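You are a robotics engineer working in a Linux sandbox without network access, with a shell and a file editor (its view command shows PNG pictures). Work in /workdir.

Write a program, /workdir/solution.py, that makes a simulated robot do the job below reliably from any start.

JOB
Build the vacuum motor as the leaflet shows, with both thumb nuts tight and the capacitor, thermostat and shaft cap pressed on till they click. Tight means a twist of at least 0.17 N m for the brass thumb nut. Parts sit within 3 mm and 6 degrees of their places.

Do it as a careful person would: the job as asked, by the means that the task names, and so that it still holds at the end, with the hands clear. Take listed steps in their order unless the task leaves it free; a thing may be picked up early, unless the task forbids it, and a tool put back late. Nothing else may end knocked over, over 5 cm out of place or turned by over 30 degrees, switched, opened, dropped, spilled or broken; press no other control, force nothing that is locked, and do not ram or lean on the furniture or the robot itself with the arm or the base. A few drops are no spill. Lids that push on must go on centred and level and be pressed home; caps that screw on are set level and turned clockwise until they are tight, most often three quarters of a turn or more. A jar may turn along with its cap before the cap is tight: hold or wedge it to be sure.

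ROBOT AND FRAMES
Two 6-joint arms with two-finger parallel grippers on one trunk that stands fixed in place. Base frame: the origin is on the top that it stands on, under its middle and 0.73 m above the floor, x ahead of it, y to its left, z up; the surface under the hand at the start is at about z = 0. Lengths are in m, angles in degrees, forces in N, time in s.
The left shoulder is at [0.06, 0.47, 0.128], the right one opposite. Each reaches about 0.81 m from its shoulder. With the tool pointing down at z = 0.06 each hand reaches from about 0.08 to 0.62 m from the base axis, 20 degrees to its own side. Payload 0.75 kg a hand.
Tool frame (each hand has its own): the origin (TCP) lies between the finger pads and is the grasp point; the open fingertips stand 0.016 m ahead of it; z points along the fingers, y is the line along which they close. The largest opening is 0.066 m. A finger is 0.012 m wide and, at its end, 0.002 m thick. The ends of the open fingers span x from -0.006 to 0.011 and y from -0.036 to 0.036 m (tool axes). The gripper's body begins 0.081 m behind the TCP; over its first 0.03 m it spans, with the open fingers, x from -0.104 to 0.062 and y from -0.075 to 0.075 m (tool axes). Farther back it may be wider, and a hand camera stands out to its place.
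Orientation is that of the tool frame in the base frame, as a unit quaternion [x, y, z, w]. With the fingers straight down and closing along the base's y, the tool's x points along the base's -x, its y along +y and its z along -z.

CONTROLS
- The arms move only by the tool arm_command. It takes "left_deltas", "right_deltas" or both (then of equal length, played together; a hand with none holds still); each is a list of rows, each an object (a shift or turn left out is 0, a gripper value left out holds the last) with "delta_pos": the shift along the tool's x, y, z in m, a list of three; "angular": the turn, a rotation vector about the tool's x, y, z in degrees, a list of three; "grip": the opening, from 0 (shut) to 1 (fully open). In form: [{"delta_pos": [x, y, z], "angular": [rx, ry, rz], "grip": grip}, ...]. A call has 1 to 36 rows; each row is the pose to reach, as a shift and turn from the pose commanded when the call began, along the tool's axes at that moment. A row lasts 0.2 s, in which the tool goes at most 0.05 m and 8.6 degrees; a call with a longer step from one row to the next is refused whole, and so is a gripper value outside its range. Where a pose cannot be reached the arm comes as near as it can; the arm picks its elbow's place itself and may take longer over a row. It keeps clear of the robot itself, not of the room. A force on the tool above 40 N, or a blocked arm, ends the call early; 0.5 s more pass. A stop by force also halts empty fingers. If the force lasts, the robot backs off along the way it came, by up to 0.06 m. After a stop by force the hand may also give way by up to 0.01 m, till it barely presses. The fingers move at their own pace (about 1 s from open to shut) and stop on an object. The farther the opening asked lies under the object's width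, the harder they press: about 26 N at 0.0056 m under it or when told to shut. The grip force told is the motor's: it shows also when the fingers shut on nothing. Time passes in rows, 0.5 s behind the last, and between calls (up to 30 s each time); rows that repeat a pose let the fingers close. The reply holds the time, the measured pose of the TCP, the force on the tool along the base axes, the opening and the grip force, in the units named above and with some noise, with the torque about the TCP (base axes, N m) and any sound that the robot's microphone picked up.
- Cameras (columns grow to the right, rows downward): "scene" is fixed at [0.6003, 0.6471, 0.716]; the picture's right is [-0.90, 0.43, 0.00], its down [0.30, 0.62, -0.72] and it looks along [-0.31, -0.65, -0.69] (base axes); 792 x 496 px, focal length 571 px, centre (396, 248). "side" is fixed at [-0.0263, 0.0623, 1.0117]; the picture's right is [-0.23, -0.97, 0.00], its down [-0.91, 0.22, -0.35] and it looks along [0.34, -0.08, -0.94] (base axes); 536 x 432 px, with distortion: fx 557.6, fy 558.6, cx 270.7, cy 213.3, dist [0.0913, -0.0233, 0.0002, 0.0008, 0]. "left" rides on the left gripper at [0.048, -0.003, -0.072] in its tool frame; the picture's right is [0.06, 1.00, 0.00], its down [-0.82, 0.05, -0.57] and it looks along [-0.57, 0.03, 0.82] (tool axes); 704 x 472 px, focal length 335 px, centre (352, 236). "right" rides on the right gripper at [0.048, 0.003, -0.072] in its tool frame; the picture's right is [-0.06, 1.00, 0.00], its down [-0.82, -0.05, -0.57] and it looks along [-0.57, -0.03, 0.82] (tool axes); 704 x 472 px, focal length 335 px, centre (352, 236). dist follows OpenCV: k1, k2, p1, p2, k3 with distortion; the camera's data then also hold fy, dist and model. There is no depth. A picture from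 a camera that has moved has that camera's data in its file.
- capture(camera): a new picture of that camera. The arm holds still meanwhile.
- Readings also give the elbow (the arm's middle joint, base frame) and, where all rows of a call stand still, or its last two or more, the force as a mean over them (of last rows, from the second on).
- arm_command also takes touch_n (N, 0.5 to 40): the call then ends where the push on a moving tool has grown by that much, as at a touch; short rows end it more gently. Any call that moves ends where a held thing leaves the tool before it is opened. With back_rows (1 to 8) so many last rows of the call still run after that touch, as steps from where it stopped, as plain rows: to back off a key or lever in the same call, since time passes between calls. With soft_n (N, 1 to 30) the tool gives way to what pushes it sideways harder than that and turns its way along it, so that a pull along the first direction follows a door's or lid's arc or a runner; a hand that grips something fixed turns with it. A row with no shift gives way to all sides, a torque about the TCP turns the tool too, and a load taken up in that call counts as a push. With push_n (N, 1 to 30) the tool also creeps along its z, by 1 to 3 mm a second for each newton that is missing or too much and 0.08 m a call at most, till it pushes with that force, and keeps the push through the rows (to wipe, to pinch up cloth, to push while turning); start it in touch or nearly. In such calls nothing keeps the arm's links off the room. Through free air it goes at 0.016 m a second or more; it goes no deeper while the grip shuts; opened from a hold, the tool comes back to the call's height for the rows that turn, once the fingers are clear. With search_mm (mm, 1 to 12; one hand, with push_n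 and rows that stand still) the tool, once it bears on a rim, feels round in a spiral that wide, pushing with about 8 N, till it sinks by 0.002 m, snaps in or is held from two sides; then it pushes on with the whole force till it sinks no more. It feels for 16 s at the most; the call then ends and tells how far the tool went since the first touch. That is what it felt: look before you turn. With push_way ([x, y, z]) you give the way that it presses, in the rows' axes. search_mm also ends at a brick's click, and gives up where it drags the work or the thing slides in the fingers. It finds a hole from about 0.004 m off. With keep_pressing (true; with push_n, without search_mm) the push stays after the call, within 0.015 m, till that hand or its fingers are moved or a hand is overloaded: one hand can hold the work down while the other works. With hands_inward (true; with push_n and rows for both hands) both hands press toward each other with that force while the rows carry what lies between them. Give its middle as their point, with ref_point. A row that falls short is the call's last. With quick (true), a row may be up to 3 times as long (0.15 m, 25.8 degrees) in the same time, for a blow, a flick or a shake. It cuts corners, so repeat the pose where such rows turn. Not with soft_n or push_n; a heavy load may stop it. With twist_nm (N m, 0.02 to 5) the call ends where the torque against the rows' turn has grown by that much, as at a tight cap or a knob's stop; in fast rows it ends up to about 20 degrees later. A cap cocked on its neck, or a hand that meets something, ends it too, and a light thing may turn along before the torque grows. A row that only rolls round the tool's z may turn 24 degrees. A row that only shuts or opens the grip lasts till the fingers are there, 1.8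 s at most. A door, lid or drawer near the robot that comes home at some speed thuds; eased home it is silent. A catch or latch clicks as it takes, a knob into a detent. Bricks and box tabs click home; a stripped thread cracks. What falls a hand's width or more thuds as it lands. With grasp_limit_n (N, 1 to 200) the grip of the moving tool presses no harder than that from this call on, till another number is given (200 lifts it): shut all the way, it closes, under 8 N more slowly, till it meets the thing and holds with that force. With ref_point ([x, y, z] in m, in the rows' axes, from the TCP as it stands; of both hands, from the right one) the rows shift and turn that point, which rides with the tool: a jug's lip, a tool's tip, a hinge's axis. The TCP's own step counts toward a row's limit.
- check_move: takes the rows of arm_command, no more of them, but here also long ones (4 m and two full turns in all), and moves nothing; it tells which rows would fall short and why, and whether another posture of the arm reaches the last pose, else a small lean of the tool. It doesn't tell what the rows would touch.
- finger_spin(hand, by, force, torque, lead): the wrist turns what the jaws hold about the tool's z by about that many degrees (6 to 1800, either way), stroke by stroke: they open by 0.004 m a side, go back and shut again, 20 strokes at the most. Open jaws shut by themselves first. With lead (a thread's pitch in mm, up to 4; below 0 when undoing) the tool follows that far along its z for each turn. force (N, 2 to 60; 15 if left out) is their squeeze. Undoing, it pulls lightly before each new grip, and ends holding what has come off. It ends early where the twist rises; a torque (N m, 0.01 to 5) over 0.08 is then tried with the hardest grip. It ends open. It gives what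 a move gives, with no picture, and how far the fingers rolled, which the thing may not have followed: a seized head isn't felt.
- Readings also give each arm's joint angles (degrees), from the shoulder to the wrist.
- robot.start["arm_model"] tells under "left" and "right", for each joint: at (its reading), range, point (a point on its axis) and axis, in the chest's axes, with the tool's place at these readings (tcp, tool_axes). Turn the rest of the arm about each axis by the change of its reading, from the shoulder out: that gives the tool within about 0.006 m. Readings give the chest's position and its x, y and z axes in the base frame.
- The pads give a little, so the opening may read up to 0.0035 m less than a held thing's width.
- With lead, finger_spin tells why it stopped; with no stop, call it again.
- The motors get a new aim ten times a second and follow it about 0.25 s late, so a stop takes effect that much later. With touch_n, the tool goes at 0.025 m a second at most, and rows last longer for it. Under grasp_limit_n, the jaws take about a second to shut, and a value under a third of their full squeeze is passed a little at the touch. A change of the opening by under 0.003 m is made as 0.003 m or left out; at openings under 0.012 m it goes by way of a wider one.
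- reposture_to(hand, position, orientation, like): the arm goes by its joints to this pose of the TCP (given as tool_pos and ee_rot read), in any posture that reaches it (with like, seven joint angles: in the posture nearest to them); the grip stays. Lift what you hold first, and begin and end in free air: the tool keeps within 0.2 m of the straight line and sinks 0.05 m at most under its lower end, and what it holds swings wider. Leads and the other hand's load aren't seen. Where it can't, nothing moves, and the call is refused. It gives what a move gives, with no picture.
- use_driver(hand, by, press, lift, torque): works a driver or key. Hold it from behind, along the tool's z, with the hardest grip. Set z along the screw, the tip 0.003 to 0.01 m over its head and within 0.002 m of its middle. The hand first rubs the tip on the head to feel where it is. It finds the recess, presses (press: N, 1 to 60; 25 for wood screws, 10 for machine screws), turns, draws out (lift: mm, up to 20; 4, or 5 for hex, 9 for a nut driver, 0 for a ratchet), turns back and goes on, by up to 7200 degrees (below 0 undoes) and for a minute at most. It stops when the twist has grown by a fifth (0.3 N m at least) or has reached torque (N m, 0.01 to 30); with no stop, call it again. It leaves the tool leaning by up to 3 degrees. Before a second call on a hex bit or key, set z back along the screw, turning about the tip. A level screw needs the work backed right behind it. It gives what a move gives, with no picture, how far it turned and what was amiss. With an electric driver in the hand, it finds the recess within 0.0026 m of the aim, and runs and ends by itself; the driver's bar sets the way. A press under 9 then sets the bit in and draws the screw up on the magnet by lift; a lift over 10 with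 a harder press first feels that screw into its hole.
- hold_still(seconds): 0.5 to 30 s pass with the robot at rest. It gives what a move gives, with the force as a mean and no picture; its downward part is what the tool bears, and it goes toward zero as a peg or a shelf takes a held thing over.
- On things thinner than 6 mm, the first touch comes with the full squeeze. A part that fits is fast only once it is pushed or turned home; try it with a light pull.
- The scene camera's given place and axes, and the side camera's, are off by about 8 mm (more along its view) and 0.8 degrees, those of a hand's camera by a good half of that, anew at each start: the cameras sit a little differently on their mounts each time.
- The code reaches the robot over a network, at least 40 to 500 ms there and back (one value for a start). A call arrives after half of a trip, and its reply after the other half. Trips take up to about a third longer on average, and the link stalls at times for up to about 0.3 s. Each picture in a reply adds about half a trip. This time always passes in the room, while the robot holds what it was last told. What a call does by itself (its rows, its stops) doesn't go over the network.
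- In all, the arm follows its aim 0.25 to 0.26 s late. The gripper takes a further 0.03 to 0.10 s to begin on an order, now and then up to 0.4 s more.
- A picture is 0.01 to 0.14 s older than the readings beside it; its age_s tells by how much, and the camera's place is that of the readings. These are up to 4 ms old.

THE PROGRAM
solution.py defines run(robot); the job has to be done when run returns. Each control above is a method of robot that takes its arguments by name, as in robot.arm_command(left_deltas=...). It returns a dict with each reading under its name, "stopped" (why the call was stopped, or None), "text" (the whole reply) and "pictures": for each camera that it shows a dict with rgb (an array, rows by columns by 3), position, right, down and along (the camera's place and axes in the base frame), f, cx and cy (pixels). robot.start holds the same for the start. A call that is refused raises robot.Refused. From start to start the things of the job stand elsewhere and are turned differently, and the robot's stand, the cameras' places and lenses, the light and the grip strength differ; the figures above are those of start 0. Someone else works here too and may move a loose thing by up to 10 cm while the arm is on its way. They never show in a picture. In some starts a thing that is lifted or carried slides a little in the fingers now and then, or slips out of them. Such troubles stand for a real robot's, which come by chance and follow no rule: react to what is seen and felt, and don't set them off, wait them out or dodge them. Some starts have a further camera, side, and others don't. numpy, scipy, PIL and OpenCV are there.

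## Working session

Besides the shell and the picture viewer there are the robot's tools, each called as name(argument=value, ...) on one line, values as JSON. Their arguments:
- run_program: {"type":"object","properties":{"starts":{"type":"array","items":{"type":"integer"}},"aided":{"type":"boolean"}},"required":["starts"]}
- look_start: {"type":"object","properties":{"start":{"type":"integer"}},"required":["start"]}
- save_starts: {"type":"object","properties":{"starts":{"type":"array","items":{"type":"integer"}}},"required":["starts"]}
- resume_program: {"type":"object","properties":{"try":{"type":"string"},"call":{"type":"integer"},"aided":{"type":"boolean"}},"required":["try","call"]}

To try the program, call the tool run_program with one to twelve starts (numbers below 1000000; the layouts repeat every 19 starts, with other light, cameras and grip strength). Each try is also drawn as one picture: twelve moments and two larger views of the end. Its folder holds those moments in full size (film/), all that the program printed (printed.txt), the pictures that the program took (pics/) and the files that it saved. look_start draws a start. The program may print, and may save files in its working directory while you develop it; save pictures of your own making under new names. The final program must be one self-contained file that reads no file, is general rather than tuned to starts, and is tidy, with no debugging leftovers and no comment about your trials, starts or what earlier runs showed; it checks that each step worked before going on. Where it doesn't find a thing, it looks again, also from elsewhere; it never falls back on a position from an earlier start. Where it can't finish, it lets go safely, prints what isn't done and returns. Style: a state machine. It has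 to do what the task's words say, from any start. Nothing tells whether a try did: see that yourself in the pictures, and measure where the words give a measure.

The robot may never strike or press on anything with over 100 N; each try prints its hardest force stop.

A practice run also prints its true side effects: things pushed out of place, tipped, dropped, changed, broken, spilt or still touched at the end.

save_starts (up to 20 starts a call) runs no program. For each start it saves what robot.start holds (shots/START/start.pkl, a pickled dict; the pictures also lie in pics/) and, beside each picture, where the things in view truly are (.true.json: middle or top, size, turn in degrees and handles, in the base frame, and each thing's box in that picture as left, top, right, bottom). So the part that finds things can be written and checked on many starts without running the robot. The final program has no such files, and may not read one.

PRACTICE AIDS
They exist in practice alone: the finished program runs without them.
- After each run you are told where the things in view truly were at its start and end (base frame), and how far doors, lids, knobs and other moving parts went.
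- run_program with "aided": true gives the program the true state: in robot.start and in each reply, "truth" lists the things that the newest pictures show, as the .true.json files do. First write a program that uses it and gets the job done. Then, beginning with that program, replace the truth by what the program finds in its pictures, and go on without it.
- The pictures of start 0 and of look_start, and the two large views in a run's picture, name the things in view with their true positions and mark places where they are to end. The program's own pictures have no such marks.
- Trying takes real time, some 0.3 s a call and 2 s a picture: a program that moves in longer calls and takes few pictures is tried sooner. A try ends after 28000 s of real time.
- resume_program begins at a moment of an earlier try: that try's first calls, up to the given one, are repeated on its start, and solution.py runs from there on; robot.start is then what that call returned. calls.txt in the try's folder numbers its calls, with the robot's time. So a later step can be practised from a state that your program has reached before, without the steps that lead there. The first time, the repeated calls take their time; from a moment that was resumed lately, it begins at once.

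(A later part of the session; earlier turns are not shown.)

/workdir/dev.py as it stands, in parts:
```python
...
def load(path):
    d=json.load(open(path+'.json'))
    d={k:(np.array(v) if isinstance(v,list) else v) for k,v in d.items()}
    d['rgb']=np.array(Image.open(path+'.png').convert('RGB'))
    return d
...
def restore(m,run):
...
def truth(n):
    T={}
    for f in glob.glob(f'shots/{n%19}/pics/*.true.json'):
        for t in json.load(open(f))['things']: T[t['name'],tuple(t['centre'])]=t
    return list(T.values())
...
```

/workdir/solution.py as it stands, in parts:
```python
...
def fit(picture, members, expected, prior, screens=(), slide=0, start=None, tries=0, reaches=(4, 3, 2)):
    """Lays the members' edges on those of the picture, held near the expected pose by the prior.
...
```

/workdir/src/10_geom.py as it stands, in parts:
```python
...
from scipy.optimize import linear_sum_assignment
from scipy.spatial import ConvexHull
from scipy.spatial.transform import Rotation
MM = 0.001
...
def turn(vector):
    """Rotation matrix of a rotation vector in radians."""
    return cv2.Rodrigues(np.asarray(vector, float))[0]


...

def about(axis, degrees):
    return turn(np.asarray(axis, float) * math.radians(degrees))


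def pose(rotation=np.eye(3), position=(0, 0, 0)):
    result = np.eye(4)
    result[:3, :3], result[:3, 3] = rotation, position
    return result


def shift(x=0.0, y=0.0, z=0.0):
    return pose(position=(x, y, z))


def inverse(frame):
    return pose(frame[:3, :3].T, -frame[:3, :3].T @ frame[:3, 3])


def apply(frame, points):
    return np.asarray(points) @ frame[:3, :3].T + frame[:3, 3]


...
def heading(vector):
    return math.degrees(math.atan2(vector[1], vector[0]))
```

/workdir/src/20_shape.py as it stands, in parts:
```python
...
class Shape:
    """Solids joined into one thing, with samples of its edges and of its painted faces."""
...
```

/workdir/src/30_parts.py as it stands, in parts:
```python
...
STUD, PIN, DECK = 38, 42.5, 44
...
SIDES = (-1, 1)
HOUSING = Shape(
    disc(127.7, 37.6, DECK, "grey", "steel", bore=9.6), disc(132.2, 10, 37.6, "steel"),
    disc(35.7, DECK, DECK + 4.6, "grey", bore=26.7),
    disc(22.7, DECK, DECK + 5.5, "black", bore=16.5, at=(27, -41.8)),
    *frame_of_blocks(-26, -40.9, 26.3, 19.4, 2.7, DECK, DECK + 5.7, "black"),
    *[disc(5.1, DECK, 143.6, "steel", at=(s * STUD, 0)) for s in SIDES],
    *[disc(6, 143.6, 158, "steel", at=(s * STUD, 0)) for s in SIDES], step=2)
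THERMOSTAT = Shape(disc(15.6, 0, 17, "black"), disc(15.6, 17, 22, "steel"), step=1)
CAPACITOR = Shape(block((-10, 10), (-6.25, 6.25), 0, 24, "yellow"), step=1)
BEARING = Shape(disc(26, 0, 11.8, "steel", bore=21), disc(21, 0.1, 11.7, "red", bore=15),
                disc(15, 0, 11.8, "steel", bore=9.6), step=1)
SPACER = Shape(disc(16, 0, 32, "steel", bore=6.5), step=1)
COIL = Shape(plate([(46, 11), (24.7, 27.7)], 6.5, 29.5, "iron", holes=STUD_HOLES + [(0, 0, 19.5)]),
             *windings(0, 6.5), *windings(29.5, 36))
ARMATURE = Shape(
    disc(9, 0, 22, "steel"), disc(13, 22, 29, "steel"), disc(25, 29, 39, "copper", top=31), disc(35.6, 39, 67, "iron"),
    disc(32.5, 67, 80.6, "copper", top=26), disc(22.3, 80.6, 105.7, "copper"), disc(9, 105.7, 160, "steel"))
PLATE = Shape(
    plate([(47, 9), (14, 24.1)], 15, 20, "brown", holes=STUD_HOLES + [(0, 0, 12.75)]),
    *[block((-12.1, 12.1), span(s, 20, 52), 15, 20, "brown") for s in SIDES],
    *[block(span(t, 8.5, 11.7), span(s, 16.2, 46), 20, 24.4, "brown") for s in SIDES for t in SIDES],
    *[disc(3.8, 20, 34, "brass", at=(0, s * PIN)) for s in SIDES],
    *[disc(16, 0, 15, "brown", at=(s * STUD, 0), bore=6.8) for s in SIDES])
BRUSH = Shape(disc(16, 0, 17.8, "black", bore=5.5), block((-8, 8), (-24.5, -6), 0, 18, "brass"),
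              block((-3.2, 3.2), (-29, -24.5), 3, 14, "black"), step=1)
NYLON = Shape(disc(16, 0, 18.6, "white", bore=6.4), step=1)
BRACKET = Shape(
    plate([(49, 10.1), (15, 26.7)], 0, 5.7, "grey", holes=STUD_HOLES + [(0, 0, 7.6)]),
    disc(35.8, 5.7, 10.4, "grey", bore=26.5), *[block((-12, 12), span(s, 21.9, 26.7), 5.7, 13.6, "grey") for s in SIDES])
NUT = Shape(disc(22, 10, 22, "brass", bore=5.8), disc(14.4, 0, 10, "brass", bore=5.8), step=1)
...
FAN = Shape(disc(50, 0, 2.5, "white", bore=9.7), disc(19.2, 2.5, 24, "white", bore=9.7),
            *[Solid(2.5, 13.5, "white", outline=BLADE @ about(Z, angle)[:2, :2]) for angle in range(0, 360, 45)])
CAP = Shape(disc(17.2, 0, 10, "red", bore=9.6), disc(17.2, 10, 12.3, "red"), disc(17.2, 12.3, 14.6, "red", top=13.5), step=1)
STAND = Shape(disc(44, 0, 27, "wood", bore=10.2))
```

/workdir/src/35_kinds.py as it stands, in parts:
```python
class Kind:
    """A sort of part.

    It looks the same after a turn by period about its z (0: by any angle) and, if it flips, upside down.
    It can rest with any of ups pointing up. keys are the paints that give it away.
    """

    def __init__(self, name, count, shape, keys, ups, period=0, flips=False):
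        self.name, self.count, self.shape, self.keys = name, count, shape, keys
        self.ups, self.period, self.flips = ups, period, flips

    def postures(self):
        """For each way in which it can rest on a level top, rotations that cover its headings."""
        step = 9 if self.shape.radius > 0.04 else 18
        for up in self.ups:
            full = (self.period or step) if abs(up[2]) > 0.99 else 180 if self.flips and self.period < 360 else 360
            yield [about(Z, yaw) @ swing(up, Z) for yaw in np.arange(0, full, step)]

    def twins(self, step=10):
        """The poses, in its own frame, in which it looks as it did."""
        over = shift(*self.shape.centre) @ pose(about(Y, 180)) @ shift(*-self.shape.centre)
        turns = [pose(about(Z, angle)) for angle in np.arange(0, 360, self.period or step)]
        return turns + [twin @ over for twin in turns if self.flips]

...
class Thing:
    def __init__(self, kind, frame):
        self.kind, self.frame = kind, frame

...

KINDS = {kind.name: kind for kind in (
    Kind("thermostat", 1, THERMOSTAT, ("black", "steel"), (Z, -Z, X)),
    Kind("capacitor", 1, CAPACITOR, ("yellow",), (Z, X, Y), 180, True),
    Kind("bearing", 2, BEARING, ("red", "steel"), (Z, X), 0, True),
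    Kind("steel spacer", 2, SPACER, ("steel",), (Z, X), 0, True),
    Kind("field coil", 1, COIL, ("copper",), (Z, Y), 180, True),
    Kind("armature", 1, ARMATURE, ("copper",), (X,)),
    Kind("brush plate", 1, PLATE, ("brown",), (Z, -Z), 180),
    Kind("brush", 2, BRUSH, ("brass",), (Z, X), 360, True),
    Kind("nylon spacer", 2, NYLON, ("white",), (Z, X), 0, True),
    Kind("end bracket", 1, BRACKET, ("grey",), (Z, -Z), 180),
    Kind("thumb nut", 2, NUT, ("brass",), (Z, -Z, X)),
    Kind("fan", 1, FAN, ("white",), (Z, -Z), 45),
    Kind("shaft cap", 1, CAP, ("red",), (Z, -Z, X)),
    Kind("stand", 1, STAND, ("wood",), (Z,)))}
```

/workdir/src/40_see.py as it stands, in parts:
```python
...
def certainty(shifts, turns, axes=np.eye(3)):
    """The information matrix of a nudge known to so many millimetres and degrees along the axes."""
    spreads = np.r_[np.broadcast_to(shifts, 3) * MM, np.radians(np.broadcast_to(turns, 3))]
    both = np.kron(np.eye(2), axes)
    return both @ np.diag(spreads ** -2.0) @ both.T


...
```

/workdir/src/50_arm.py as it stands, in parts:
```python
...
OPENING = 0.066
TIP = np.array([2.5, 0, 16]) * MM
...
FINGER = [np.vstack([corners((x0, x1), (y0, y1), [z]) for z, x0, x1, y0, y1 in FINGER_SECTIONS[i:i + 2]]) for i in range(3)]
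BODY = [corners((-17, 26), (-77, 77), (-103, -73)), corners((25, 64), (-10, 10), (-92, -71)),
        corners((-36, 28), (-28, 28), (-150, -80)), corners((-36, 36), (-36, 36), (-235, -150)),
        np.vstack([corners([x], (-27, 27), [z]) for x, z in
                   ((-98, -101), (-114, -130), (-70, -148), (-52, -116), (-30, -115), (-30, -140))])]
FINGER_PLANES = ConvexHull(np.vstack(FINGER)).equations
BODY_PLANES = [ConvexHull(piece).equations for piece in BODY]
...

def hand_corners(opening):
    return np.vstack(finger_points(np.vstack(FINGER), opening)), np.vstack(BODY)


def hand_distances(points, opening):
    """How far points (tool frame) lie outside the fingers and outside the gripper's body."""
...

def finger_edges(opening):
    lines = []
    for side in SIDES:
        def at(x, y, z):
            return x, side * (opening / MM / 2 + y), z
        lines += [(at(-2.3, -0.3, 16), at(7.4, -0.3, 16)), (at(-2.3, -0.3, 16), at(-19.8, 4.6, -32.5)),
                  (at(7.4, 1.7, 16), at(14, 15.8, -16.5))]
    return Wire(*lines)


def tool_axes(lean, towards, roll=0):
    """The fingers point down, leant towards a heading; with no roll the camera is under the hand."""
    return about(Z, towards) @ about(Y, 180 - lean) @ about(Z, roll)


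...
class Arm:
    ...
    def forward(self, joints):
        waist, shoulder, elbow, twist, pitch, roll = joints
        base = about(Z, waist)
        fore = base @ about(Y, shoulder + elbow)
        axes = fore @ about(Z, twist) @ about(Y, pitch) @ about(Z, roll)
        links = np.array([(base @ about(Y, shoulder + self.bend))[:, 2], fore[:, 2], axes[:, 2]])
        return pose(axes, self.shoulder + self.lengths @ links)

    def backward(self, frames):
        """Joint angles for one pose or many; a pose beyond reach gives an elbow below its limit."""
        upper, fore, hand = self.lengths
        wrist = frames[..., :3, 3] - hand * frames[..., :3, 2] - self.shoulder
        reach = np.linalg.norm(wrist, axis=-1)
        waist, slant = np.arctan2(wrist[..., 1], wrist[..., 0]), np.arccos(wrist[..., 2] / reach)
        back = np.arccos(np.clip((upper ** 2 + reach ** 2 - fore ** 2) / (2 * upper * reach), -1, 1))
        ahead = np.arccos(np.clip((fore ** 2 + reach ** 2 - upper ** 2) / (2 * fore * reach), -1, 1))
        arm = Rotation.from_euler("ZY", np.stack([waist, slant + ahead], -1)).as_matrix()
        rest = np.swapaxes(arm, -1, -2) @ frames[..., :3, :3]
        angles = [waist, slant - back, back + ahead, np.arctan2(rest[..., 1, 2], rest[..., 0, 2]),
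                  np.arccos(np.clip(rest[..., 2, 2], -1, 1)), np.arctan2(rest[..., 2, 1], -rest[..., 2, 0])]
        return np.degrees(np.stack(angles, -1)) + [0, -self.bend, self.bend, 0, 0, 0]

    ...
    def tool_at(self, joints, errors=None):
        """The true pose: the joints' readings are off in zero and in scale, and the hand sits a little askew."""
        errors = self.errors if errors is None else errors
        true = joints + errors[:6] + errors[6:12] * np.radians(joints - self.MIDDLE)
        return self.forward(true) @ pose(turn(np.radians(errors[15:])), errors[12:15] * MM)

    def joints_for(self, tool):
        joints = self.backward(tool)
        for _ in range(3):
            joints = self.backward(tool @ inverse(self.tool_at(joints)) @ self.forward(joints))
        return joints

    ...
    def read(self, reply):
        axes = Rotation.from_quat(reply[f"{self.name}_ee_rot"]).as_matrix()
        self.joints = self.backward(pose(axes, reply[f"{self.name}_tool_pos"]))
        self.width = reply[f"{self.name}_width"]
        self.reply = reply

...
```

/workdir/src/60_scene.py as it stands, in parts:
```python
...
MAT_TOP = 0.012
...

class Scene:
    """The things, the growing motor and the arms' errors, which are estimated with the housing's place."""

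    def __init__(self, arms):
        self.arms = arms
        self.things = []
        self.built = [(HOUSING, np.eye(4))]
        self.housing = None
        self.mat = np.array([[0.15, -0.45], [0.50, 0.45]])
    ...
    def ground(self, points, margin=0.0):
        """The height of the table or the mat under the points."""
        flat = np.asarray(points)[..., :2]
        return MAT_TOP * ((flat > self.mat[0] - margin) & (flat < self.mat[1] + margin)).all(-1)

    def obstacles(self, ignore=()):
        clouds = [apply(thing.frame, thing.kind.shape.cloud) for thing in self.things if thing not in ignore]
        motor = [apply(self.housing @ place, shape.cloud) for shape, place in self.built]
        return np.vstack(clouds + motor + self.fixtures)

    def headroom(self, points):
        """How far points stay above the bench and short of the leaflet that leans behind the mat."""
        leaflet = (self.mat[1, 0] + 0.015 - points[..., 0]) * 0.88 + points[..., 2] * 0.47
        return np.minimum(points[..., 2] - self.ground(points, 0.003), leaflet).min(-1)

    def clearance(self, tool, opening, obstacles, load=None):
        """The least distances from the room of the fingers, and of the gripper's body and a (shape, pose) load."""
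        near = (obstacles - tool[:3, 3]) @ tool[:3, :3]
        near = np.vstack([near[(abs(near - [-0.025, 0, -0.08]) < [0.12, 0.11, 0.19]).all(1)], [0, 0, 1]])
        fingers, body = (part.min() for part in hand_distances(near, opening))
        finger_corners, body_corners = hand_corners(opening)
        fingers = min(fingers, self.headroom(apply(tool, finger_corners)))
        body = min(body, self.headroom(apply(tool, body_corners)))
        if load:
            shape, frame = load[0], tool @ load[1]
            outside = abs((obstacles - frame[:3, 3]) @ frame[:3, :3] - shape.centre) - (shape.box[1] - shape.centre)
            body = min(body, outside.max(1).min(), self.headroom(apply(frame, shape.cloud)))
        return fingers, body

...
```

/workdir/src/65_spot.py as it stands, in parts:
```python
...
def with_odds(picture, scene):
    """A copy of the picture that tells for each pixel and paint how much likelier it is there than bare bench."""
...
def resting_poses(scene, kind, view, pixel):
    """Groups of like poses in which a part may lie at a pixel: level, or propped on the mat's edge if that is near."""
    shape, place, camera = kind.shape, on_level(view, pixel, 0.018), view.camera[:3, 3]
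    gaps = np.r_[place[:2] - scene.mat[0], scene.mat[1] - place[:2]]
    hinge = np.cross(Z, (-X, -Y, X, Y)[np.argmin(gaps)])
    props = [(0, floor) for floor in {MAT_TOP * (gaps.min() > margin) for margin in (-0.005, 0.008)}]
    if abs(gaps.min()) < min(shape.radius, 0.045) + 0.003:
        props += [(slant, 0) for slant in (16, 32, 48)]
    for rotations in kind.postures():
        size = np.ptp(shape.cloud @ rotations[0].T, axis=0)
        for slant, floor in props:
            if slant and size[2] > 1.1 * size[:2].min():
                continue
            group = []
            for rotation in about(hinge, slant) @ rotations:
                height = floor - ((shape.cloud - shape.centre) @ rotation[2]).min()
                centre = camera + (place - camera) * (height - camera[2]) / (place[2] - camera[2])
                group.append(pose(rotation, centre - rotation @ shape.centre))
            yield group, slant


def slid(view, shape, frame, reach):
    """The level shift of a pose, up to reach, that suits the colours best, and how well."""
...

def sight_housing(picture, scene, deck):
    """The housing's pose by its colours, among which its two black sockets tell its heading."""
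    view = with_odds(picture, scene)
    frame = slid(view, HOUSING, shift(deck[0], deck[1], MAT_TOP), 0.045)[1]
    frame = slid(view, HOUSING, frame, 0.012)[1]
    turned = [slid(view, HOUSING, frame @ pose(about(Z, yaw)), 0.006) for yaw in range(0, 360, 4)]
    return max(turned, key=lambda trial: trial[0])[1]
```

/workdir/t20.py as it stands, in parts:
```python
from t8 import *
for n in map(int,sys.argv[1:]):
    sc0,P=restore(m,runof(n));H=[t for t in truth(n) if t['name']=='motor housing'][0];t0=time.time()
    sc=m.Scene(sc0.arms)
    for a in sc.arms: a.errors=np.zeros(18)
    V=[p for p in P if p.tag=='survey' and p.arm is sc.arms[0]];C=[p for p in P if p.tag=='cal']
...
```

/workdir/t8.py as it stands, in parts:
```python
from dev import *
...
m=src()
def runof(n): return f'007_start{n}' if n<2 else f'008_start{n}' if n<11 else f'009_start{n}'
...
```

```bash
cd /workdir && python3 - <<'EOF'
p='src/65_spot.py';s=open(p).read()
a=s.index('def sight_housing')
s=s[:a]+'''def sight_housing(picture, scene, deck):
    """The housing's pose: its round body gives the place, its two black sockets the heading."""
    view, to_camera = with_odds(picture, scene), inverse(picture.camera)
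    frame = slid(view, DRUM, shift(deck[0], deck[1], MAT_TOP), 0.045)[1]
    frame = slid(view, DRUM, frame, 0.012)[1]
    prior = certainty((8, 8, 10), (3, 3, 0.1), to_camera[:3, :3])
    frame = picture.camera @ fit(picture, [(DRUM, np.eye(4))], to_camera @ frame, prior, slide=15, tries=15).frame
    turned = [slid(view, SOCKETS, frame @ pose(about(Z, yaw)), 0.003) for yaw in range(0, 360, 3)]
    return max(turned, key=lambda trial: trial[0])[1]
'''
open(p,'w').write(s)
p='src/30_parts.py';s=open(p).read()
s=s.replace('THERMOSTAT =','DRUM, SOCKETS = Shape(*HOUSING.solids[:3], step=2), Shape(*HOUSING.solids[3:8])\nTHERMOSTAT =',1)
open(p,'w').write(s)
EOF
export OMP_NUM_THREADS=1; (python3 t20.py 0 2 4 6 8 10 12 14 16 18 > v/o1 2>&1 &) ; timeout 570 python3 t20.py 1 3 5 7 9 11 13 15 17 > v/o2 2>&1; sleep 8; cat v/o1 v/o2
```

```text
0 [ 6. 10.] [(0, 73), (0, 71), (0, 70), (0, 66), (0, 68)] 3
2 [16.  7.] [(0, 75), (0, 67), (0, 75), (0, 66), (0, 71)] 3
4 [1. 3.] [(-1, 74), (-3, 74), (-3, 74), (1, 64), (1, 66)] 3
6 [ 4. 14.] [(3, 69), (3, 63), (3, 68), (0, 66), (0, 69)] 3
8 [ 2. 18.] [(2, 76), (2, 64), (2, 76), (0, 71), (0, 68)] 3
10 [  0. -17.] [(0, 74), (0, 72), (0, 60), (0, 79), (0, 78)] 2
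12 [-2. 30.] [(5, 63), (6, 52), (6, 63), (-3, 76), (-3, 75)] 3
14 [14. 16.] [(0, 67), (0, 68), (0, 70), (-3, 62), (-3, 72)] 3
16 [2. 9.] [(-2, 68), (-2, 77), (0, 75), (3, 57), (3, 65)] 3
18 [2. 2.] [(0, 72), (0, 70), (0, 73), (-2, 68), (-2, 71)] 3
1 [  0. -10.] [(0, 73), (0, 71), (-3, 73), (0, 79), (-3, 76)] 4
3 [-2.  6.] [(0, 73), (0, 64), (0, 75), (0, 79), (2, 74)] 3
5 [0. 8.] [(2, 72), (3, 71), (3, 75), (-3, 58), (0, 64)] 3
7 [8. 8.] [(0, 76), (0, 74), (0, 77), (-2, 79), (-2, 77)] 3
9 [2. 6.] [(3, 75), (3, 63), (3, 63), (3, 67), (0, 71)] 2
11 [-8. -4.] [(0, 74), (0, 72), (0, 74), (2, 78), (3, 77)] 3
13 [16. 20.] [(0, 75), (0, 75), (0, 76), (0, 71), (0, 69)] 3
15 [ 3. -0.] [(-3, 73), (-4, 60), (-3, 63), (-1, 78), (-1, 77)] 3
17 [-14.  -2.] [(0, 65), (0, 66), (0, 70), (0, 73), (0, 70)] 3
```

```bash
cd /workdir && python3 - <<'EOF'
p='src/10_geom.py';s=open(p).read()
s=s.replace('''def pose(rotation=np.eye(3), position=(0, 0, 0)):
    result = np.eye(4)
    result[:3, :3], result[:3, 3] = rotation, position
    return result
''','''def pose(rotation=np.eye(3), position=(0, 0, 0)):
    result = np.zeros(np.shape(rotation)[:-2] + (4, 4))
    result[..., :3, :3], result[..., :3, 3], result[..., 3, 3] = rotation, position, 1
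    return result
''')
s=s.replace('''def inverse(frame):
    return pose(frame[:3, :3].T, -frame[:3, :3].T @ frame[:3, 3])
''','''def inverse(frame):
    return np.linalg.inv(frame)
''')
s=s.replace('''def about(axis, degrees):
    return turn(np.asarray(axis, float) * math.radians(degrees))
''','''def about(axis, degrees):
    """The rotation about a unit axis by one angle or by each of many."""
    x, y, z = axis
    cross, angle = np.array([[0, -z, y], [z, 0, -x], [-y, x, 0]]), np.radians(degrees)[..., None, None]
    return np.eye(3) + np.sin(angle) * cross + (1 - np.cos(angle)) * (cross @ cross)
''')
open(p,'w').write(s)

p='src/50_arm.py';s=open(p).read()
s=s.replace('''        waist, shoulder, elbow, twist, pitch, roll = joints
''','''        waist, shoulder, elbow, twist, pitch, roll = np.moveaxis(joints, -1, 0)
''')
s=s.replace('''        links = np.array([(base @ about(Y, shoulder + self.bend))[:, 2], fore[:, 2], axes[:, 2]])
        return pose(axes, self.shoulder + self.lengths @ links)
''','''        links = np.stack([(base @ about(Y, shoulder + self.bend))[..., 2], fore[..., 2], axes[..., 2]], -1)
        return pose(axes, self.shoulder + links @ self.lengths)
''')
s=s.replace('''        arm = Rotation.from_euler("ZY", np.stack([waist, slant + ahead], -1)).as_matrix()
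''','''        arm = about(Z, np.degrees(waist)) @ about(Y, np.degrees(slant + ahead))
''')
open(p,'w').write(s)

p='src/35_kinds.py';s=open(p).read()
a=s.index('KINDS =')
s=s[:a]+'''KINDS = {kind.name: kind for kind in (
    Kind("thermostat", 1, THERMOSTAT, ("black", "steel"), (Z, -Z, X), [(0, 16, 90, 15.6)]),
    Kind("capacitor", 1, CAPACITOR, ("yellow",), (Z, X, Y), [(0, 17, 90, 12.5), (0, 17, 0, 20)], 180, True),
    Kind("bearing", 2, BEARING, ("red", "steel"), (Z, X), [(0, 9, 90, 26)], 0, True),
    Kind("steel spacer", 2, SPACER, ("steel",), (Z, X), [(0, 23, 90, 16)], 0, True),
    Kind("field coil", 1, COIL, ("copper",), (Z, Y), [(0, 22, 90, 55.4)], 180, True),
    Kind("armature", 1, ARMATURE, ("copper",), (X,), [(0, 91, 90, 22.3), (0, 55, 90, 35.6)]),
    Kind("brush plate", 1, PLATE, ("brown",), (Z, -Z), [(33, 21, 0, 24.2), (33, 21, 180, 24.2)], 180),
    Kind("brush", 2, BRUSH, ("brass",), (Z, X), [(-9, 12, 0, 16), (-9, 12, 180, 16)], 360, True),
    Kind("nylon spacer", 2, NYLON, ("white",), (Z, X), [(0, 12, 90, 16)], 0, True),
    Kind("end bracket", 1, BRACKET, ("grey",), (Z, -Z), [(0, 9, 90, 53.4)], 180),
    Kind("thumb nut", 2, NUT, ("brass",), (Z, -Z, X), [(0, 17, 90, 22)]),
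    Kind("fan", 1, FAN, ("white",), (Z, -Z), [(0, 20.5, 90, 19.2)], 45),
    Kind("shaft cap", 1, CAP, ("red",), (Z, -Z, X), [(0, 8.5, 90, 17.2)]),
    Kind("stand", 1, STAND, ("wood",), (Z,), []))}
'''
s=s.replace('''    def __init__(self, name, count, shape, keys, ups, period=0, flips=False):''','''    def __init__(self, name, count, shape, keys, ups, grips, period=0, flips=False):''')
s=s.replace("self.ups, self.period, self.flips = ups, period, flips","self.ups, self.grips, self.period, self.flips = ups, grips, period, flips")
s=s.replace('''keys are the paints that give it away.
''','''keys are the paints that give it away.
    Each grip is the y and z of a place to pinch, the heading along which the fingers close, and the width there.
''')
open(p,'w').write(s)
EOF
python3 - <<'EOF'
import sys;sys.path.insert(0,'/workdir')
import os;os.chdir('/workdir')
from t8 import *
import timeit
sc,P=restore(m,runof(0));a=sc.arms[0];print(a.lengths,a.bend)
j=np.array([[10,-10,80,5,80,20.],[20,-10,70,5,60,-20.]])
print(a.joints_for(a.tool_at(j)), timeit.timeit(lambda:a.forward(j[0]),number=1000))
for n in range(19):
    H=[t for t in truth(n) if t['name']=='motor housing'][0];print(n,H['centre'][:2],H['yaw'],[round(float(np.hypot(H['centre'][0]-.06,H['centre'][1]-s*.47)),3) for s in(1,-1)])
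EOF
```

```text
[0.3059 0.3    0.1997] 11.225270288460433
[[ 10. -10.  80.   5.  80.  20.]
 [ 20. -10.  70.   5.  60. -20.]] 0.07039000999975542
0 [0.32, -0.01] -90.0 [0.546, 0.528]
1 [0.27, -0.01] -90.0 [0.524, 0.506]
2 [0.318, 0.085] -90.0 [0.463, 0.612]
3 [0.32, 0.09] -90.0 [0.46, 0.617]
4 [0.317, -0.075] -89.0 [0.603, 0.471]
5 [0.27, 0.04] -90.0 [0.479, 0.552]
6 [0.27, 0.09] -90.0 [0.434, 0.598]
7 [0.27, 0.04] -90.0 [0.479, 0.552]
8 [0.32, -0.01] -90.0 [0.546, 0.528]
9 [0.32, 0.09] -90.0 [0.46, 0.617]
10 [0.298, 0.053] -90.0 [0.48, 0.575]
11 [0.27, 0.04] -90.0 [0.479, 0.552]
12 [0.32, -0.01] -90.0 [0.546, 0.528]
13 [0.27, 0.04] -90.0 [0.479, 0.552]
14 [0.32, 0.04] -90.0 [0.502, 0.572]
15 [0.339, -0.004] 139.0 [0.55, 0.543]
16 [0.364, 0.051] -177.0 [0.518, 0.603]
17 [0.32, -0.01] -90.0 [0.546, 0.528]
18 [0.32, 0.09] -90.0 [0.46, 0.617]
```

```bash
cd /workdir && cat > src/70_plan.py <<'EOF'


# ---------------------------------------------------------------- choosing arm, grasp and resting places

class Grasp:
    """A way to hold a part: frame is the tool's pose in the part's frame, bite how far the tips pass the pinch."""

    def __init__(self, grip, lean, bite):
        y, z, across, width = grip
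        axes = tool_axes(lean, across - 90)
        self.frame = pose(axes, np.array([0, y, z]) * MM - axes @ (TIP - bite * MM * Z))
        self.grip, self.width, self.lean = grip, width * MM, lean
        self.cost = (5 - bite) / 6


@functools.lru_cache(maxsize=None)
def grasps_of(kind):
    grasps = [Grasp(grip, lean, bite) for grip in kind.grips for lean in range(-180, 180, 5) for bite in (5, 3, 1)]
    return [grasp for grasp in grasps if min(map(np.min, hand_distances(
        apply(inverse(grasp.frame), kind.shape.cloud), grasp.width + 0.003))) > 0]


class Site:
    """A place at which a part is taken or left: the hand must be free there and up to rise above it."""

    def __init__(self, scene, kind, frame, ignore=(), rise=0.045, slack=0.014, least=0.003, leans=None, upright=False):
        self.scene, self.kind, self.frame, self.rise, self.slack, self.least = scene, kind, frame, rise, slack, least
        self.leans, self.stances = leans, {}
        self.frames = frame @ np.array(kind.twins())
        obstacles = scene.obstacles(ignore)
        self.obstacles = obstacles[np.linalg.norm((obstacles - frame[:3, 3])[:, :2], axis=1) < 0.26]

    def opening(self, grasp):
        return min(grasp.width + self.slack, OPENING)

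    def stance(self, arm, grasp):
        """The cost of the best of the part's like poses for this arm and grasp, and that pose."""
        if (arm, grasp) not in self.stances:
            self.stances[arm, grasp] = self.find_stance(arm, grasp)
        return self.stances[arm, grasp]

    def find_stance(self, arm, grasp):
        best = math.inf, None
        tools = self.frames @ grasp.frame
        leans = np.degrees(np.arctan2(-tools[:, 2, 0], -tools[:, 2, 2])) * -1
        usable = (abs(leans) < 58) & (abs(tools[:, 2, 1]) < 0.55)
        if self.leans:
            usable &= (leans > self.leans[0] - 1) & (leans < self.leans[1] + 1)
        if not usable.any():
            return best
        frames, tools, leans = self.frames[usable], tools[usable], leans[usable]
        joints = arm.joints_for(np.array([tools, shift(z=self.rise) @ tools]))
        spare = arm.spare(joints).min(0)
        costs = (4 / np.maximum(spare, 1) + abs(joints[0, :, 3]) / 120 + abs(joints[0, :, 5]) / 500
                 + 2 * abs(tools[:, 2, 1]) + abs(leans - 12) / 80)
        heights = np.linspace(0, self.rise, 2 + int(self.rise / 0.04))
        for index in np.argsort(costs):
            if costs[index] > best[0] or spare[index] < 2:
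                continue
            fingers = body = 1
            for height in heights:
                if fingers > self.least and body > 0.006:
                    room = self.scene.clearance(shift(z=height) @ tools[index], self.opening(grasp), self.obstacles)
                    fingers, body = min(fingers, room[0]), min(body, room[1])
            if fingers > self.least and body > 0.006:
                cost = costs[index] + 0.002 / (fingers - self.least + 0.002) + 0.006 / body
                best = min(best, (cost, frames[index]), key=lambda stance: stance[0])
        return best


class Move:
    """One arm takes a part at one site and leaves it at another."""

    def __init__(self, arm, grasp, source, target, cost):
        self.arm, self.grasp, self.source, self.target, self.cost = arm, grasp, source, target, cost
        self.start, self.end = source.stance(arm, grasp)[1], target.stance(arm, grasp)[1]


def best_move(source, target, limit=math.inf):
    best = None
    for grasp in sorted(grasps_of(source.kind), key=lambda grasp: grasp.cost):
        for arm in source.scene.arms:
            cost = grasp.cost + source.stance(arm, grasp)[0]
            if cost < limit:
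                cost += target.stance(arm, grasp)[0]
            if cost < limit:
                best, limit = Move(arm, grasp, source, target, cost), cost
    return best


def free_spots(scene, thing, count=6):
    """Places on the bench with the most room, not near each other."""
    grid = np.mgrid[0.10:0.46:0.012, -0.36:0.36:0.012].reshape(2, -1).T
    room = cKDTree(scene.obstacles([thing])[:, :2]).query(grid)[0]
    edge = abs(np.minimum(grid - scene.mat[0], scene.mat[1] - grid).min(1))
    reach = np.min([np.linalg.norm(grid - arm.shoulder[:2], axis=1) for arm in scene.arms], 0)
    size = min(thing.kind.shape.radius, 0.05)
    worth = np.minimum(room - size, 0.055) - 0.06 * abs(grid[:, 1]) - 0.2 * np.maximum(0.3 - reach, 0)
    worth[(edge < size + 0.012) | (room < size + 0.012)] = -np.inf
    spots = []
    while len(spots) < count and worth.max() > -np.inf:
        spots.append(grid[worth.argmax()])
        worth[np.linalg.norm(grid - spots[-1], axis=1) < 0.09] = -np.inf
    return spots


def rests(scene, thing, spot, upright):
    """The sites at which a part can be put down at a spot, upright or on its side."""
    kind, shape = thing.kind, thing.kind.shape
    for rotations in kind.postures(30):
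        for rotation in rotations:
            if rotation[2, 2] > 0.99 if upright else abs(rotation[2, 2]) < 0.01:
                cloud = (shape.cloud - shape.centre) @ rotation.T
                cloud += [*spot, scene.ground(spot) - cloud[:, 2].min()]
                site = Site(scene, kind, pose(rotation, cloud[0] - rotation @ shape.cloud[0]), [thing])
                level = np.ptp(scene.ground(cloud[cloud[:, 2] < cloud[:, 2].min() + 0.014], 0.006)) == 0
                if level and cKDTree(site.obstacles[:, :2]).query(cloud[:, :2])[0].min() > 0.01:
                    yield site


def next_move(scene, thing, goal):
    """The move that takes a part to its goal or, if no grasp suits both ends, to a better resting place."""
    source = Site(scene, thing.kind, thing.frame, [thing], least=0.002)
    best = best_move(source, goal)
    limit = best.cost - 1.5 if best else math.inf
    if limit < 2.5:
        return best
    spots = free_spots(scene, thing)
    standing = [site for spot in spots for site in rests(scene, thing, spot, True)]
    lying = [site for spot in spots for site in rests(scene, thing, spot, False)]
    for stops, onward in ((standing, [goal]), (lying, [goal]), (lying, standing[:1] + standing[-1:])):
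        for stop in stops:
            first = best_move(source, stop, limit)
            for site in onward if first else ():
                second = best_move(stop, site, limit - first.cost / 2)
                if second and (site is goal or best_move(site, goal)):
                    best, limit = first, (first.cost + second.cost) / 2
            if limit < 2.5:
                break
        if best:
            return best
    return None
EOF
cat > src/75_steps.py <<'EOF'


# ---------------------------------------------------------------- the leaflet

class Step:
    """A part goes to a place on the housing; gates are the heights above it at which something has to enter."""

    def __init__(self, name, place, gates, yaw=0, ending="rest", leans=(-50, 50), drop=0):
        self.kind, self.ending, self.leans = KINDS[name], ending, leans
        self.place = pose(about(Z, yaw), np.array(place) * MM)
        self.gates, self.drop = np.array(gates) * MM, drop * MM

    def site(self, scene, thing):
        return Site(scene, self.kind, scene.housing @ shift(z=self.drop) @ self.place, [thing],
                    self.gates[0] + 0.012, 0.007, 0.0005, self.leans)


STEPS = [
    Step("thermostat", (27, -41.8, DECK), [5.5], ending="click", leans=(-30, 30)),
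    Step("capacitor", (-26, -40.9, DECK), [5.7], ending="click", leans=(-30, 30)),
    Step("bearing", (0, 0, DECK), [4.6], drop=2),
    *[Step("steel spacer", (s * STUD, 0, DECK), [114]) for s in SIDES],
    Step("field coil", (0, 0, 69.5), [82]),
    Step("armature", (0, 0, 33.8), [75, 22], leans=(-56, 56)),
    Step("brush plate", (0, 0, 99), [80, 59, 26]),
    *[Step("brush", (0, s * PIN, 119), [14], yaw=90 - 90 * s) for s in SIDES],
    *[Step("nylon spacer", (s * STUD, 0, 119), [39]) for s in SIDES],
    Step("end bracket", (0, 0, 137.6), [56, 20.4]),
    *[Step("thumb nut", (s * STUD, 0, 143.3), [14.7], ending="screw", leans=(0, 0)) for s in SIDES],
    Step("bearing", (0, 0, 143.3), [50.5, 4.7], drop=2),
    Step("fan", (0, 0, 155.1), [38.7]),
    Step("shaft cap", (0, 0, 183.8), [10], ending="click", leans=(-30, 30))]
EOF
python3 - <<'EOF'
p='/workdir/src/35_kinds.py';s=open(p).read()
s=s.replace('''    def postures(self):''','''    def postures(self, step):''').replace('''        step = 9 if self.shape.radius > 0.04 else 18
''','')
open(p,'w').write(s)
p='/workdir/src/65_spot.py';s=open(p).read()
s=s.replace('kind.postures()','kind.postures(9 if shape.radius > 0.04 else 18)')
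open(p,'w').write(s)
p='/workdir/src/10_geom.py';s=open(p).read()
s=s.replace('import ConvexHull','import ConvexHull, cKDTree')
open(p,'w').write(s)
p='/workdir/src/70_plan.py';s=open(p).read()
s=s.replace('np.degrees(np.arctan2(-tools[:, 2, 0], -tools[:, 2, 2])) * -1','np.degrees(np.arctan2(-tools[:, 2, 0], -tools[:, 2, 2]))').replace(', leans=None, upright=False',', leans=None')
open(p,'w').write(s)
p='/workdir/src/60_scene.py';s=open(p).read()
s=s.replace("fingers = min(fingers, self.headroom(apply(tool, finger_corners)))","fingers = min(fingers, self.headroom(apply(tool, finger_corners)) + 0.002)")
open(p,'w').write(s)
EOF
cat > t21.py <<'EOF'
from t8 import *
def scene_of(n):
    sc,P=restore(m,runof(n));D=pickle.load(open(f'v/things{n}.pkl','rb'));sc.mat=D['mat']
    sc.things=[m.Thing(m.KINDS[k],f) for k,f,_,_ in D['things']];return sc
def lean(T): return int(round(np.degrees(np.arctan2(-T[2,0],-T[2,2]))))
if __name__=='__main__':
  for n in map(int,sys.argv[1:]):
    sc=scene_of(n);out=[];T0=time.time()
    for st in m.STEPS:
        th=[t for t in sc.things if t.kind is st.kind][0];goal=st.site(sc,th);txt=st.kind.name[:7]+':';t0=time.time()
        for k in range(4):
            mv=m.next_move(sc,th,goal)
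            if mv is None: txt+=' FAIL';break
            txt+=f" {mv.arm.name[0]}{lean(mv.start@mv.grasp.frame)}>{lean(mv.end@mv.grasp.frame)}({mv.cost:.1f})";th.frame=mv.end
            if mv.target is goal: break
        else: txt+=' LOOP'
        if time.time()-t0>8: txt+=f' {time.time()-t0:.0f}s'
        sc.things.remove(th);sc.built.append((st.kind.shape,st.place));out.append(txt)
    print(n,' | '.join(out),f'{time.time()-T0:.0f}s',flush=True)
EOF
export OMP_NUM_THREADS=1; (python3 t21.py 0 2 > v/o1 2>&1 &) ; timeout 570 python3 t21.py 1 3 > v/o2 2>&1; sleep 8; cat v/o1 v/o2
```

```text
0 thermos: l-34>55(5.5) l10>10(1.7) 25s | capacit: l-35>55(4.2) l10>10(1.8) 12s | bearing: l35>35(4.0) 28s | steel s: l29>30(2.3) 21s | steel s: r29>30(1.9) 17s | field c: l11>10(1.7) | armatur: l5>5(1.5) l-35>55(3.1) 21s | brush p: l15>15(1.7) | brush: r1>0(2.0) | brush: r21>20(2.4) r10>10(2.2) 10s | nylon s: r15>15(1.8) 31s | nylon s: r-5>-5(2.7) r-40>50(4.1) 271s | end bra: r10>10(1.7) | thumb n: r10>10(0.8) l0>0(1.3) 32s | thumb n: r0>0(1.4) | bearing: r11>10(1.8) 15s | fan: r14>15(1.1) | shaft c: r10>10(1.5) 500s
1 thermos: l40>-50(5.4) l10>10(1.6) 29s | capacit: l50>-40(5.2) l10>10(1.6) 18s | bearing: r1>35(3.6) 23s | steel s: l25>25(2.6) 18s | steel s: l19>20(2.6) 12s | field c: l5>5(1.4) | armatur: l4>5(3.4) l35>-55(4.6) 142s | brush p: l10>10(1.5) | brush: r15>15(2.5) | brush: FAIL | nylon s: r10>10(1.5) 18s | nylon s: r24>25(2.0) 11s | end bra: r10>10(1.7) | thumb n: r11>10(1.3) l0>0(1.4) 70s | thumb n: r1>0(1.2) | bearing: r-33>15(3.1) 22s | fan: r10>10(1.1) | shaft c: r10>10(1.3) 382s
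```

```bash
cd /workdir && python3 - <<'EOF'
p='src/70_plan.py';s=open(p).read()
a=s.index('@functools.lru_cache');b=s.index('def free_spots')
s=s[:a]+'''@functools.lru_cache(maxsize=None)
def grasps_of(kind):
    leans = [lean for lean in range(-180, 180, 5) if lean % 10 == 0 or lean % 45 == 0]
    grasps = [Grasp(grip, lean, bite) for grip in kind.grips for lean in leans for bite in (5, 3, 1)]
    return [grasp for grasp in grasps if min(map(np.min, hand_distances(
        apply(inverse(grasp.frame), kind.shape.cloud), grasp.width + 0.003))) > 0]


class Site:
    """A place at which a part is taken or left: the hand must be free there and up to rise above it."""

    def __init__(self, scene, kind, frame, obstacles, rise=0.045, slack=0.014, least=0.002, leans=(-58, 58)):
        self.scene, self.kind, self.frame, self.rise, self.slack, self.least = scene, kind, frame, rise, slack, least
        self.leans, self.known, self.stances = leans, {}, {}
        self.frames = frame @ np.array(kind.twins())
        self.obstacles = obstacles[np.linalg.norm((obstacles - frame[:3, 3])[:, :2], axis=1) < 0.26]

    def opening(self, grasp):
        return min(grasp.width + self.slack, OPENING)

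    def strains(self, arm):
        """For each grasp and each of the part's like poses, how awkward it is for the arm; infinite if out of reach."""
        if arm not in self.known:
            tools = self.frames @ np.array([grasp.frame for grasp in grasps_of(self.kind)])[:, None]
            leans, askew = np.degrees(np.arctan2(-tools[..., 2, 0], -tools[..., 2, 2])), abs(tools[..., 2, 1])
            usable = (leans > self.leans[0] - 2) & (leans < self.leans[1] + 2) & (askew < 0.55)
            joints = arm.joints_for(np.array([tools[usable], shift(z=self.rise) @ tools[usable]]), 1)
            spare = arm.spare(joints).min(0)
            strain = 4 / np.maximum(spare, 1) + abs(joints[0, :, 3]) / 120 + abs(joints[0, :, 5]) / 500
            self.known[arm] = 2 * askew + abs(leans - 12) / 80 + np.where(usable, 0, np.inf)
            self.known[arm][usable] += np.where(spare > 2, strain, np.inf)
        return self.known[arm]

    def stance(self, arm, index):
        """The cost of the best of the part's like poses for this arm and grasp, and that pose."""
        if (arm, index) not in self.stances:
            best, strains = (math.inf, None), self.strains(arm)[index]
            for twin in np.argsort(strains):
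                if strains[twin] + 0.4 < best[0]:
                    cost = strains[twin] + self.crowding(self.frames[twin], grasps_of(self.kind)[index])
                    best = min(best, (cost, self.frames[twin]), key=lambda stance: stance[0])
            self.stances[arm, index] = best
        return self.stances[arm, index]

    def crowding(self, frame, grasp):
        least = np.ones(2)
        for height in np.linspace(0, self.rise, 2 + int(self.rise / 0.04)):
            least = np.minimum(least, self.scene.clearance(shift(z=height) @ frame @ grasp.frame, self.opening(grasp), self.obstacles))
            if least[0] < self.least or least[1] < 0.006:
                return math.inf
        return 0.002 / (least[0] - self.least + 0.002) + 0.006 / least[1]


class Move:
    """One arm takes a part at one site and leaves it at another."""

    def __init__(self, arm, index, source, target, cost):
        self.arm, self.grasp, self.source, self.target, self.cost = arm, grasps_of(source.kind)[index], source, target, cost
        self.start, self.end = source.stance(arm, index)[1], target.stance(arm, index)[1]


def best_move(source, target, limit=math.inf):
    """The cheapest move between two sites, if it costs less than the limit."""
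    best, own = None, np.array([grasp.cost for grasp in grasps_of(source.kind)])
    for arm in source.scene.arms:
        bounds = own + source.strains(arm).min(1)
        if bounds.min() < limit:
            bounds += target.strains(arm).min(1)
            for index in np.argsort(bounds):
                if bounds[index] + 0.6 < limit and source.stance(arm, index)[1] is not None:
                    cost = own[index] + source.stance(arm, index)[0] + target.stance(arm, index)[0]
                    if cost < limit:
                        best, limit = Move(arm, index, source, target, cost), cost
    return best


'''+s[b:]
s=s.replace('''    kind, shape = thing.kind, thing.kind.shape
    for rotations''','''    kind, shape, obstacles = thing.kind, thing.kind.shape, scene.obstacles([thing])
    plan = cKDTree(obstacles[np.linalg.norm(obstacles[:, :2] - spot, axis=1) < shape.radius + 0.02, :2])
    for rotations''')
s=s.replace('''                site = Site(scene, kind, pose(rotation, cloud[0] - rotation @ shape.cloud[0]), [thing])
''','').replace('''                if level and cKDTree(site.obstacles[:, :2]).query(cloud[:, :2])[0].min() > 0.01:
                    yield site''','''                if level and plan.query(cloud[:, :2])[0].min() > 0.01:
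                    yield Site(scene, kind, pose(rotation, cloud[0] - rotation @ shape.cloud[0]), obstacles)''')
s=s.replace("Site(scene, thing.kind, thing.frame, [thing], least=0.002)","Site(scene, thing.kind, thing.frame, scene.obstacles([thing]))")
open(p,'w').write(s)
p='src/75_steps.py';s=open(p).read()
s=s.replace("self.place, [thing],","self.place, scene.obstacles([thing]),")
open(p,'w').write(s)
p='src/50_arm.py';s=open(p).read()
s=s.replace('''    def joints_for(self, tool):
        joints = self.backward(tool)
        for _ in range(3):''','''    def joints_for(self, tool, rounds=3):
        joints = self.backward(tool)
        for _ in range(rounds):''')
s=s.replace('''def hand_corners(opening):''','''@functools.lru_cache(maxsize=64)
def hand_corners(opening):''')
open(p,'w').write(s)
p='src/35_kinds.py';s=open(p).read()
s=s.replace('''    def twins(self, step=10):''','''    @functools.lru_cache(maxsize=None)
    def twins(self, step=10):''').replace("return turns + [twin @ over for twin in turns if self.flips]","return np.array(turns + [twin @ over for twin in turns if self.flips])")
open(p,'w').write(s)
EOF
sed -i 's/np.array(kind.twins())/kind.twins()/' src/70_plan.py
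export OMP_NUM_THREADS=1; (python3 t21.py 0 2 > v/o1 2>&1 &) ; timeout 570 python3 -m cProfile -s tottime t21.py 1 > v/o2 2>&1; sleep 8; cat v/o1; head -24 v/o2
```

```text
1 thermos: l40>-50(5.4) l10>10(1.7) | capacit: l50>-40(5.2) l10>10(1.6) | bearing: r6>40(4.0) 22s | steel s: l30>30(2.7) 13s | steel s: l19>20(2.6) | field c: l10>10(1.4) | armatur: l-1>0(3.4) l40>-50(5.0) 13s | brush p: l10>10(1.5) | brush: r0>0(2.5) | brush: FAIL | nylon s: r10>10(1.5) | nylon s: r29>30(2.2) | end bra: r10>10(1.7) | thumb n: r11>10(1.3) l0>0(1.4) | thumb n: r1>0(1.2) | bearing: r-27>20(3.1) 21s | fan: r10>10(1.1) | shaft c: r10>10(1.3) 102s
         3222369 function calls (3205316 primitive calls) in 107.461 seconds

   Ordered by: internal time

   ncalls  tottime  percall  cumtime  percall filename:lineno(function)
   262123   46.151    0.000   46.151    0.000 {method 'reduce' of 'numpy.ufunc' objects}
   109152   28.002    0.000   66.516    0.001 50_arm.py:32(outside)
    16152   11.400    0.001   89.656    0.006 60_scene.py:84(clearance)
    12257    1.393    0.000    1.535    0.000 10_geom.py:26(about)
    33408    1.034    0.000    1.485    0.000 60_scene.py:69(ground)
    36766    0.905    0.000    0.920    0.000 10_geom.py:47(apply)
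    36439    0.905    0.000    0.905    0.000 {built-in method builtins.abs}
    18192    0.862    0.000   70.241    0.004 50_arm.py:30(hand_distances)
    19087    0.854    0.000    0.901    0.000 shape_base.py:380(stack)
    32304    0.819    0.000    2.397    0.000 60_scene.py:79(headroom)
    12219    0.812    0.000   92.221    0.008 70_plan.py:60(crowding)
      239    0.704    0.003    0.704    0.003 {method 'decode' of 'ImagingDecoder' objects}
    12223    0.671    0.000    0.995    0.000 function_base.py:26(linspace)
      446    0.645    0.001    1.649    0.004 50_arm.py:85(forward)
    16541    0.589    0.000    1.020    0.000 shape_base.py:220(vstack)
       43    0.519    0.012    0.812    0.019 65_spot.py:36(<genexpr>)
     2443    0.508    0.000    0.576    0.000 _linalg.py:557(inv)
      448    0.429    0.001    0.913    0.002 50_arm.py:93(backward)
```

```bash
cd /workdir && python3 - <<'EOF'
p='src/50_arm.py';s=open(p).read()
a=s.index('FINGER_PLANES =');b=s.index('def finger_edges')
s=s[:a]+'''

def planes_of(points):
    return np.unique(ConvexHull(points).equations.round(6), axis=0)


FINGER_PLANES, BODY_PLANES = planes_of(np.vstack(FINGER)), [planes_of(piece) for piece in BODY]


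def finger_points(points, opening):
    return [(points + [0, opening / 2, 0]) * [1, side, 1] for side in SIDES]


@functools.lru_cache(maxsize=64)
def hand_corners(opening):
    return np.vstack(finger_points(np.vstack(FINGER), opening)), np.vstack(BODY)


def hand_distances(points, frame, opening):
    """How far the nearest of the points lie from the fingers and from the body of a hand at that pose."""
    def outside(planes, where):
        return (planes[:, :3] @ where + planes[:, 3:]).max(0).min(initial=0.04)

    x, y, z = frame[:3, :3].T @ (points - frame[:3, 3]).T
    low, high = (z < 0.04) & (abs(x) < 0.05) & (abs(y) < opening / 2 + 0.045), (z < -0.04) & (abs(y) < 0.11) & (x < 0.1)
    fingers = outside(FINGER_PLANES, np.array([x[low], abs(y[low]) - opening / 2, z[low]]))
    return np.array([fingers, min(outside(planes, np.array([x[high], y[high], z[high]])) for planes in BODY_PLANES)])


'''+s[b:]
open(p,'w').write(s)
p='src/60_scene.py';s=open(p).read()
a=s.index('        near = (obstacles - tool');b=s.index('        finger_corners, body')
s=s[:a]+'        fingers, body = hand_distances(obstacles, tool, opening)\n'+s[b:]
s=s.replace('''        return np.vstack(clouds + motor + self.fixtures)
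''','''        return thinned(np.vstack(clouds + motor + self.fixtures), 0.003)
''')
s=s.replace('''class Scene:''','''def thinned(points, spacing):
    return points[np.unique(np.round(points / spacing).astype(np.int64) @ [1, 1 << 12, 1 << 24], return_index=True)[1]]


class Scene:''')
s=s.replace("body = min(body, outside.max(1).min(),","body = min(body, outside.T.max(0).min(),")
open(p,'w').write(s)
p='src/70_plan.py';s=open(p).read()
s=s.replace('''    return [grasp for grasp in grasps if min(map(np.min, hand_distances(
        apply(inverse(grasp.frame), kind.shape.cloud), grasp.width + 0.003))) > 0]''','''    return [grasp for grasp in grasps if hand_distances(kind.shape.cloud, grasp.frame, grasp.width + 0.003).min() > 0]''')
s=s.replace('''        self.obstacles = obstacles[np.linalg.norm((obstacles - frame[:3, 3])[:, :2], axis=1) < 0.26]
''','''        away = np.linalg.norm((obstacles - frame[:3, 3])[:, :2], axis=1)
        close = (away < 0.07) & (obstacles[:, 2] > frame[2, 3] - 0.025)
        self.obstacles = np.vstack([obstacles[close], thinned(obstacles[~close & (away < 0.26)], 0.008)])
''')
open(p,'w').write(s)
EOF
export OMP_NUM_THREADS=1; (python3 t21.py 0 2 3 > v/o1 2>&1 &) ; timeout 570 python3 -m cProfile -s tottime t21.py 1 > v/o2 2>&1; sleep 30; cat v/o1; head -16 v/o2; python3 -c "
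from dev import *
print([t['centre'] for t in truth(1) if 'brush' in t['name']])"
```

```text
0 thermos: l44>-45(5.7) l10>10(1.7) | capacit: l-40>50(4.9) r10>10(1.8) | bearing: l50>50(5.4) | steel s: l29>30(2.3) | steel s: r29>30(2.0) | field c: l11>10(1.7) | armatur: l0>0(1.6) l-40>50(3.3) | brush p: l20>20(1.8) | brush: r1>0(2.0) | brush: r21>20(2.4) r10>10(2.2) | nylon s: r10>10(1.9) | nylon s: r-10>-10(2.7) r-40>50(4.2) | end bra: r10>10(1.7) | thumb n: r10>10(0.9) l0>0(1.4) | thumb n: r0>0(1.5) | bearing: r11>10(1.9) | fan: r9>10(1.2) | shaft c: r10>10(1.6) 17s
2 thermos: l-40>50(3.8) l10>10(1.6) | capacit: l-40>50(6.0) l10>10(1.8) | bearing: r49>50(5.0) | steel s: l21>20(2.3) | steel s: l20>20(2.6) | field c: l-1>0(1.6) | armatur: r-45>45(3.4) | brush p: l10>10(1.4) | brush: l10>10(2.0) | brush: r11>10(1.5) l10>10(1.9) | nylon s: l31>30(2.0) | nylon s: r21>20(1.6) | end bra: l11>10(1.9) | thumb n: l0>0(1.4) | thumb n: r10>10(0.9) l0>0(1.4) | bearing: l11>10(2.0) | fan: l31>30(2.1) | shaft c: r29>30(2.4) 8s
3 thermos: l-40>50(4.1) l10>10(1.6) | capacit: l-40>50(5.0) l10>10(1.8) | bearing: l40>40(3.9) | steel s: l20>20(2.5) | steel s: l20>20(2.8) | field c: l0>0(1.5) | armatur: l-40>50(3.6) | brush p: l10>10(1.5) | brush: l39>40(3.6) | brush: l0>0(2.3) | nylon s: r40>40(3.5) | nylon s: r21>20(1.5) | end bra: r40>40(3.4) | thumb n: r11>10(1.0) l0>0(1.3) | thumb n: r49>-40(5.6) r-40>50(3.8) l0>0(1.3) | bearing: l21>20(2.3) | fan: r39>40(2.4) | shaft c: r30>30(2.8) 7s
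1 thermos: l40>-50(5.4) l10>10(1.7) | capacit: l50>-40(5.2) l10>10(1.6) | bearing: r6>40(4.0) | steel s: l30>30(2.7) | steel s: l19>20(2.6) | field c: l10>10(1.5) | armatur: l-1>0(3.4) l40>-50(5.0) | brush p: l10>10(1.6) | brush: r0>0(2.5) | brush: FAIL | nylon s: r10>10(1.6) | nylon s: r29>30(2.2) | end bra: r10>10(1.7) | thumb n: r11>10(1.3) l0>0(1.4) | thumb n: r1>0(1.2) | bearing: r-27>20(3.2) | fan: r10>10(1.2) | shaft c: r10>10(1.5) 11s
         3132402 function calls (3115353 primitive calls) in 15.201 seconds

   Ordered by: internal time

   ncalls  tottime  percall  cumtime  percall filename:lineno(function)
   307761    1.916    0.000    1.916    0.000 {method 'reduce' of 'numpy.ufunc' objects}
    18515    1.261    0.000    4.458    0.000 50_arm.py:35(hand_distances)
   111090    1.121    0.000    1.992    0.000 50_arm.py:37(outside)
    12257    0.911    0.000    1.004    0.000 10_geom.py:26(about)
   111090    0.750    0.000    2.329    0.000 50_arm.py:43(<genexpr>)
    34054    0.460    0.000    0.650    0.000 60_scene.py:73(ground)
      239    0.443    0.002    0.443    0.002 {method 'decode' of 'ImagingDecoder' objects}
   151723    0.356    0.000    0.374    0.000 {built-in method numpy.array}
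      446    0.355    0.001    1.048    0.002 50_arm.py:92(forward)
    35372    0.336    0.000    0.344    0.000 10_geom.py:47(apply)
[[0.41, 0.205, 0.029], [0.454, -0.006, 0.021], [0.306, -0.125, 0.021]]
```

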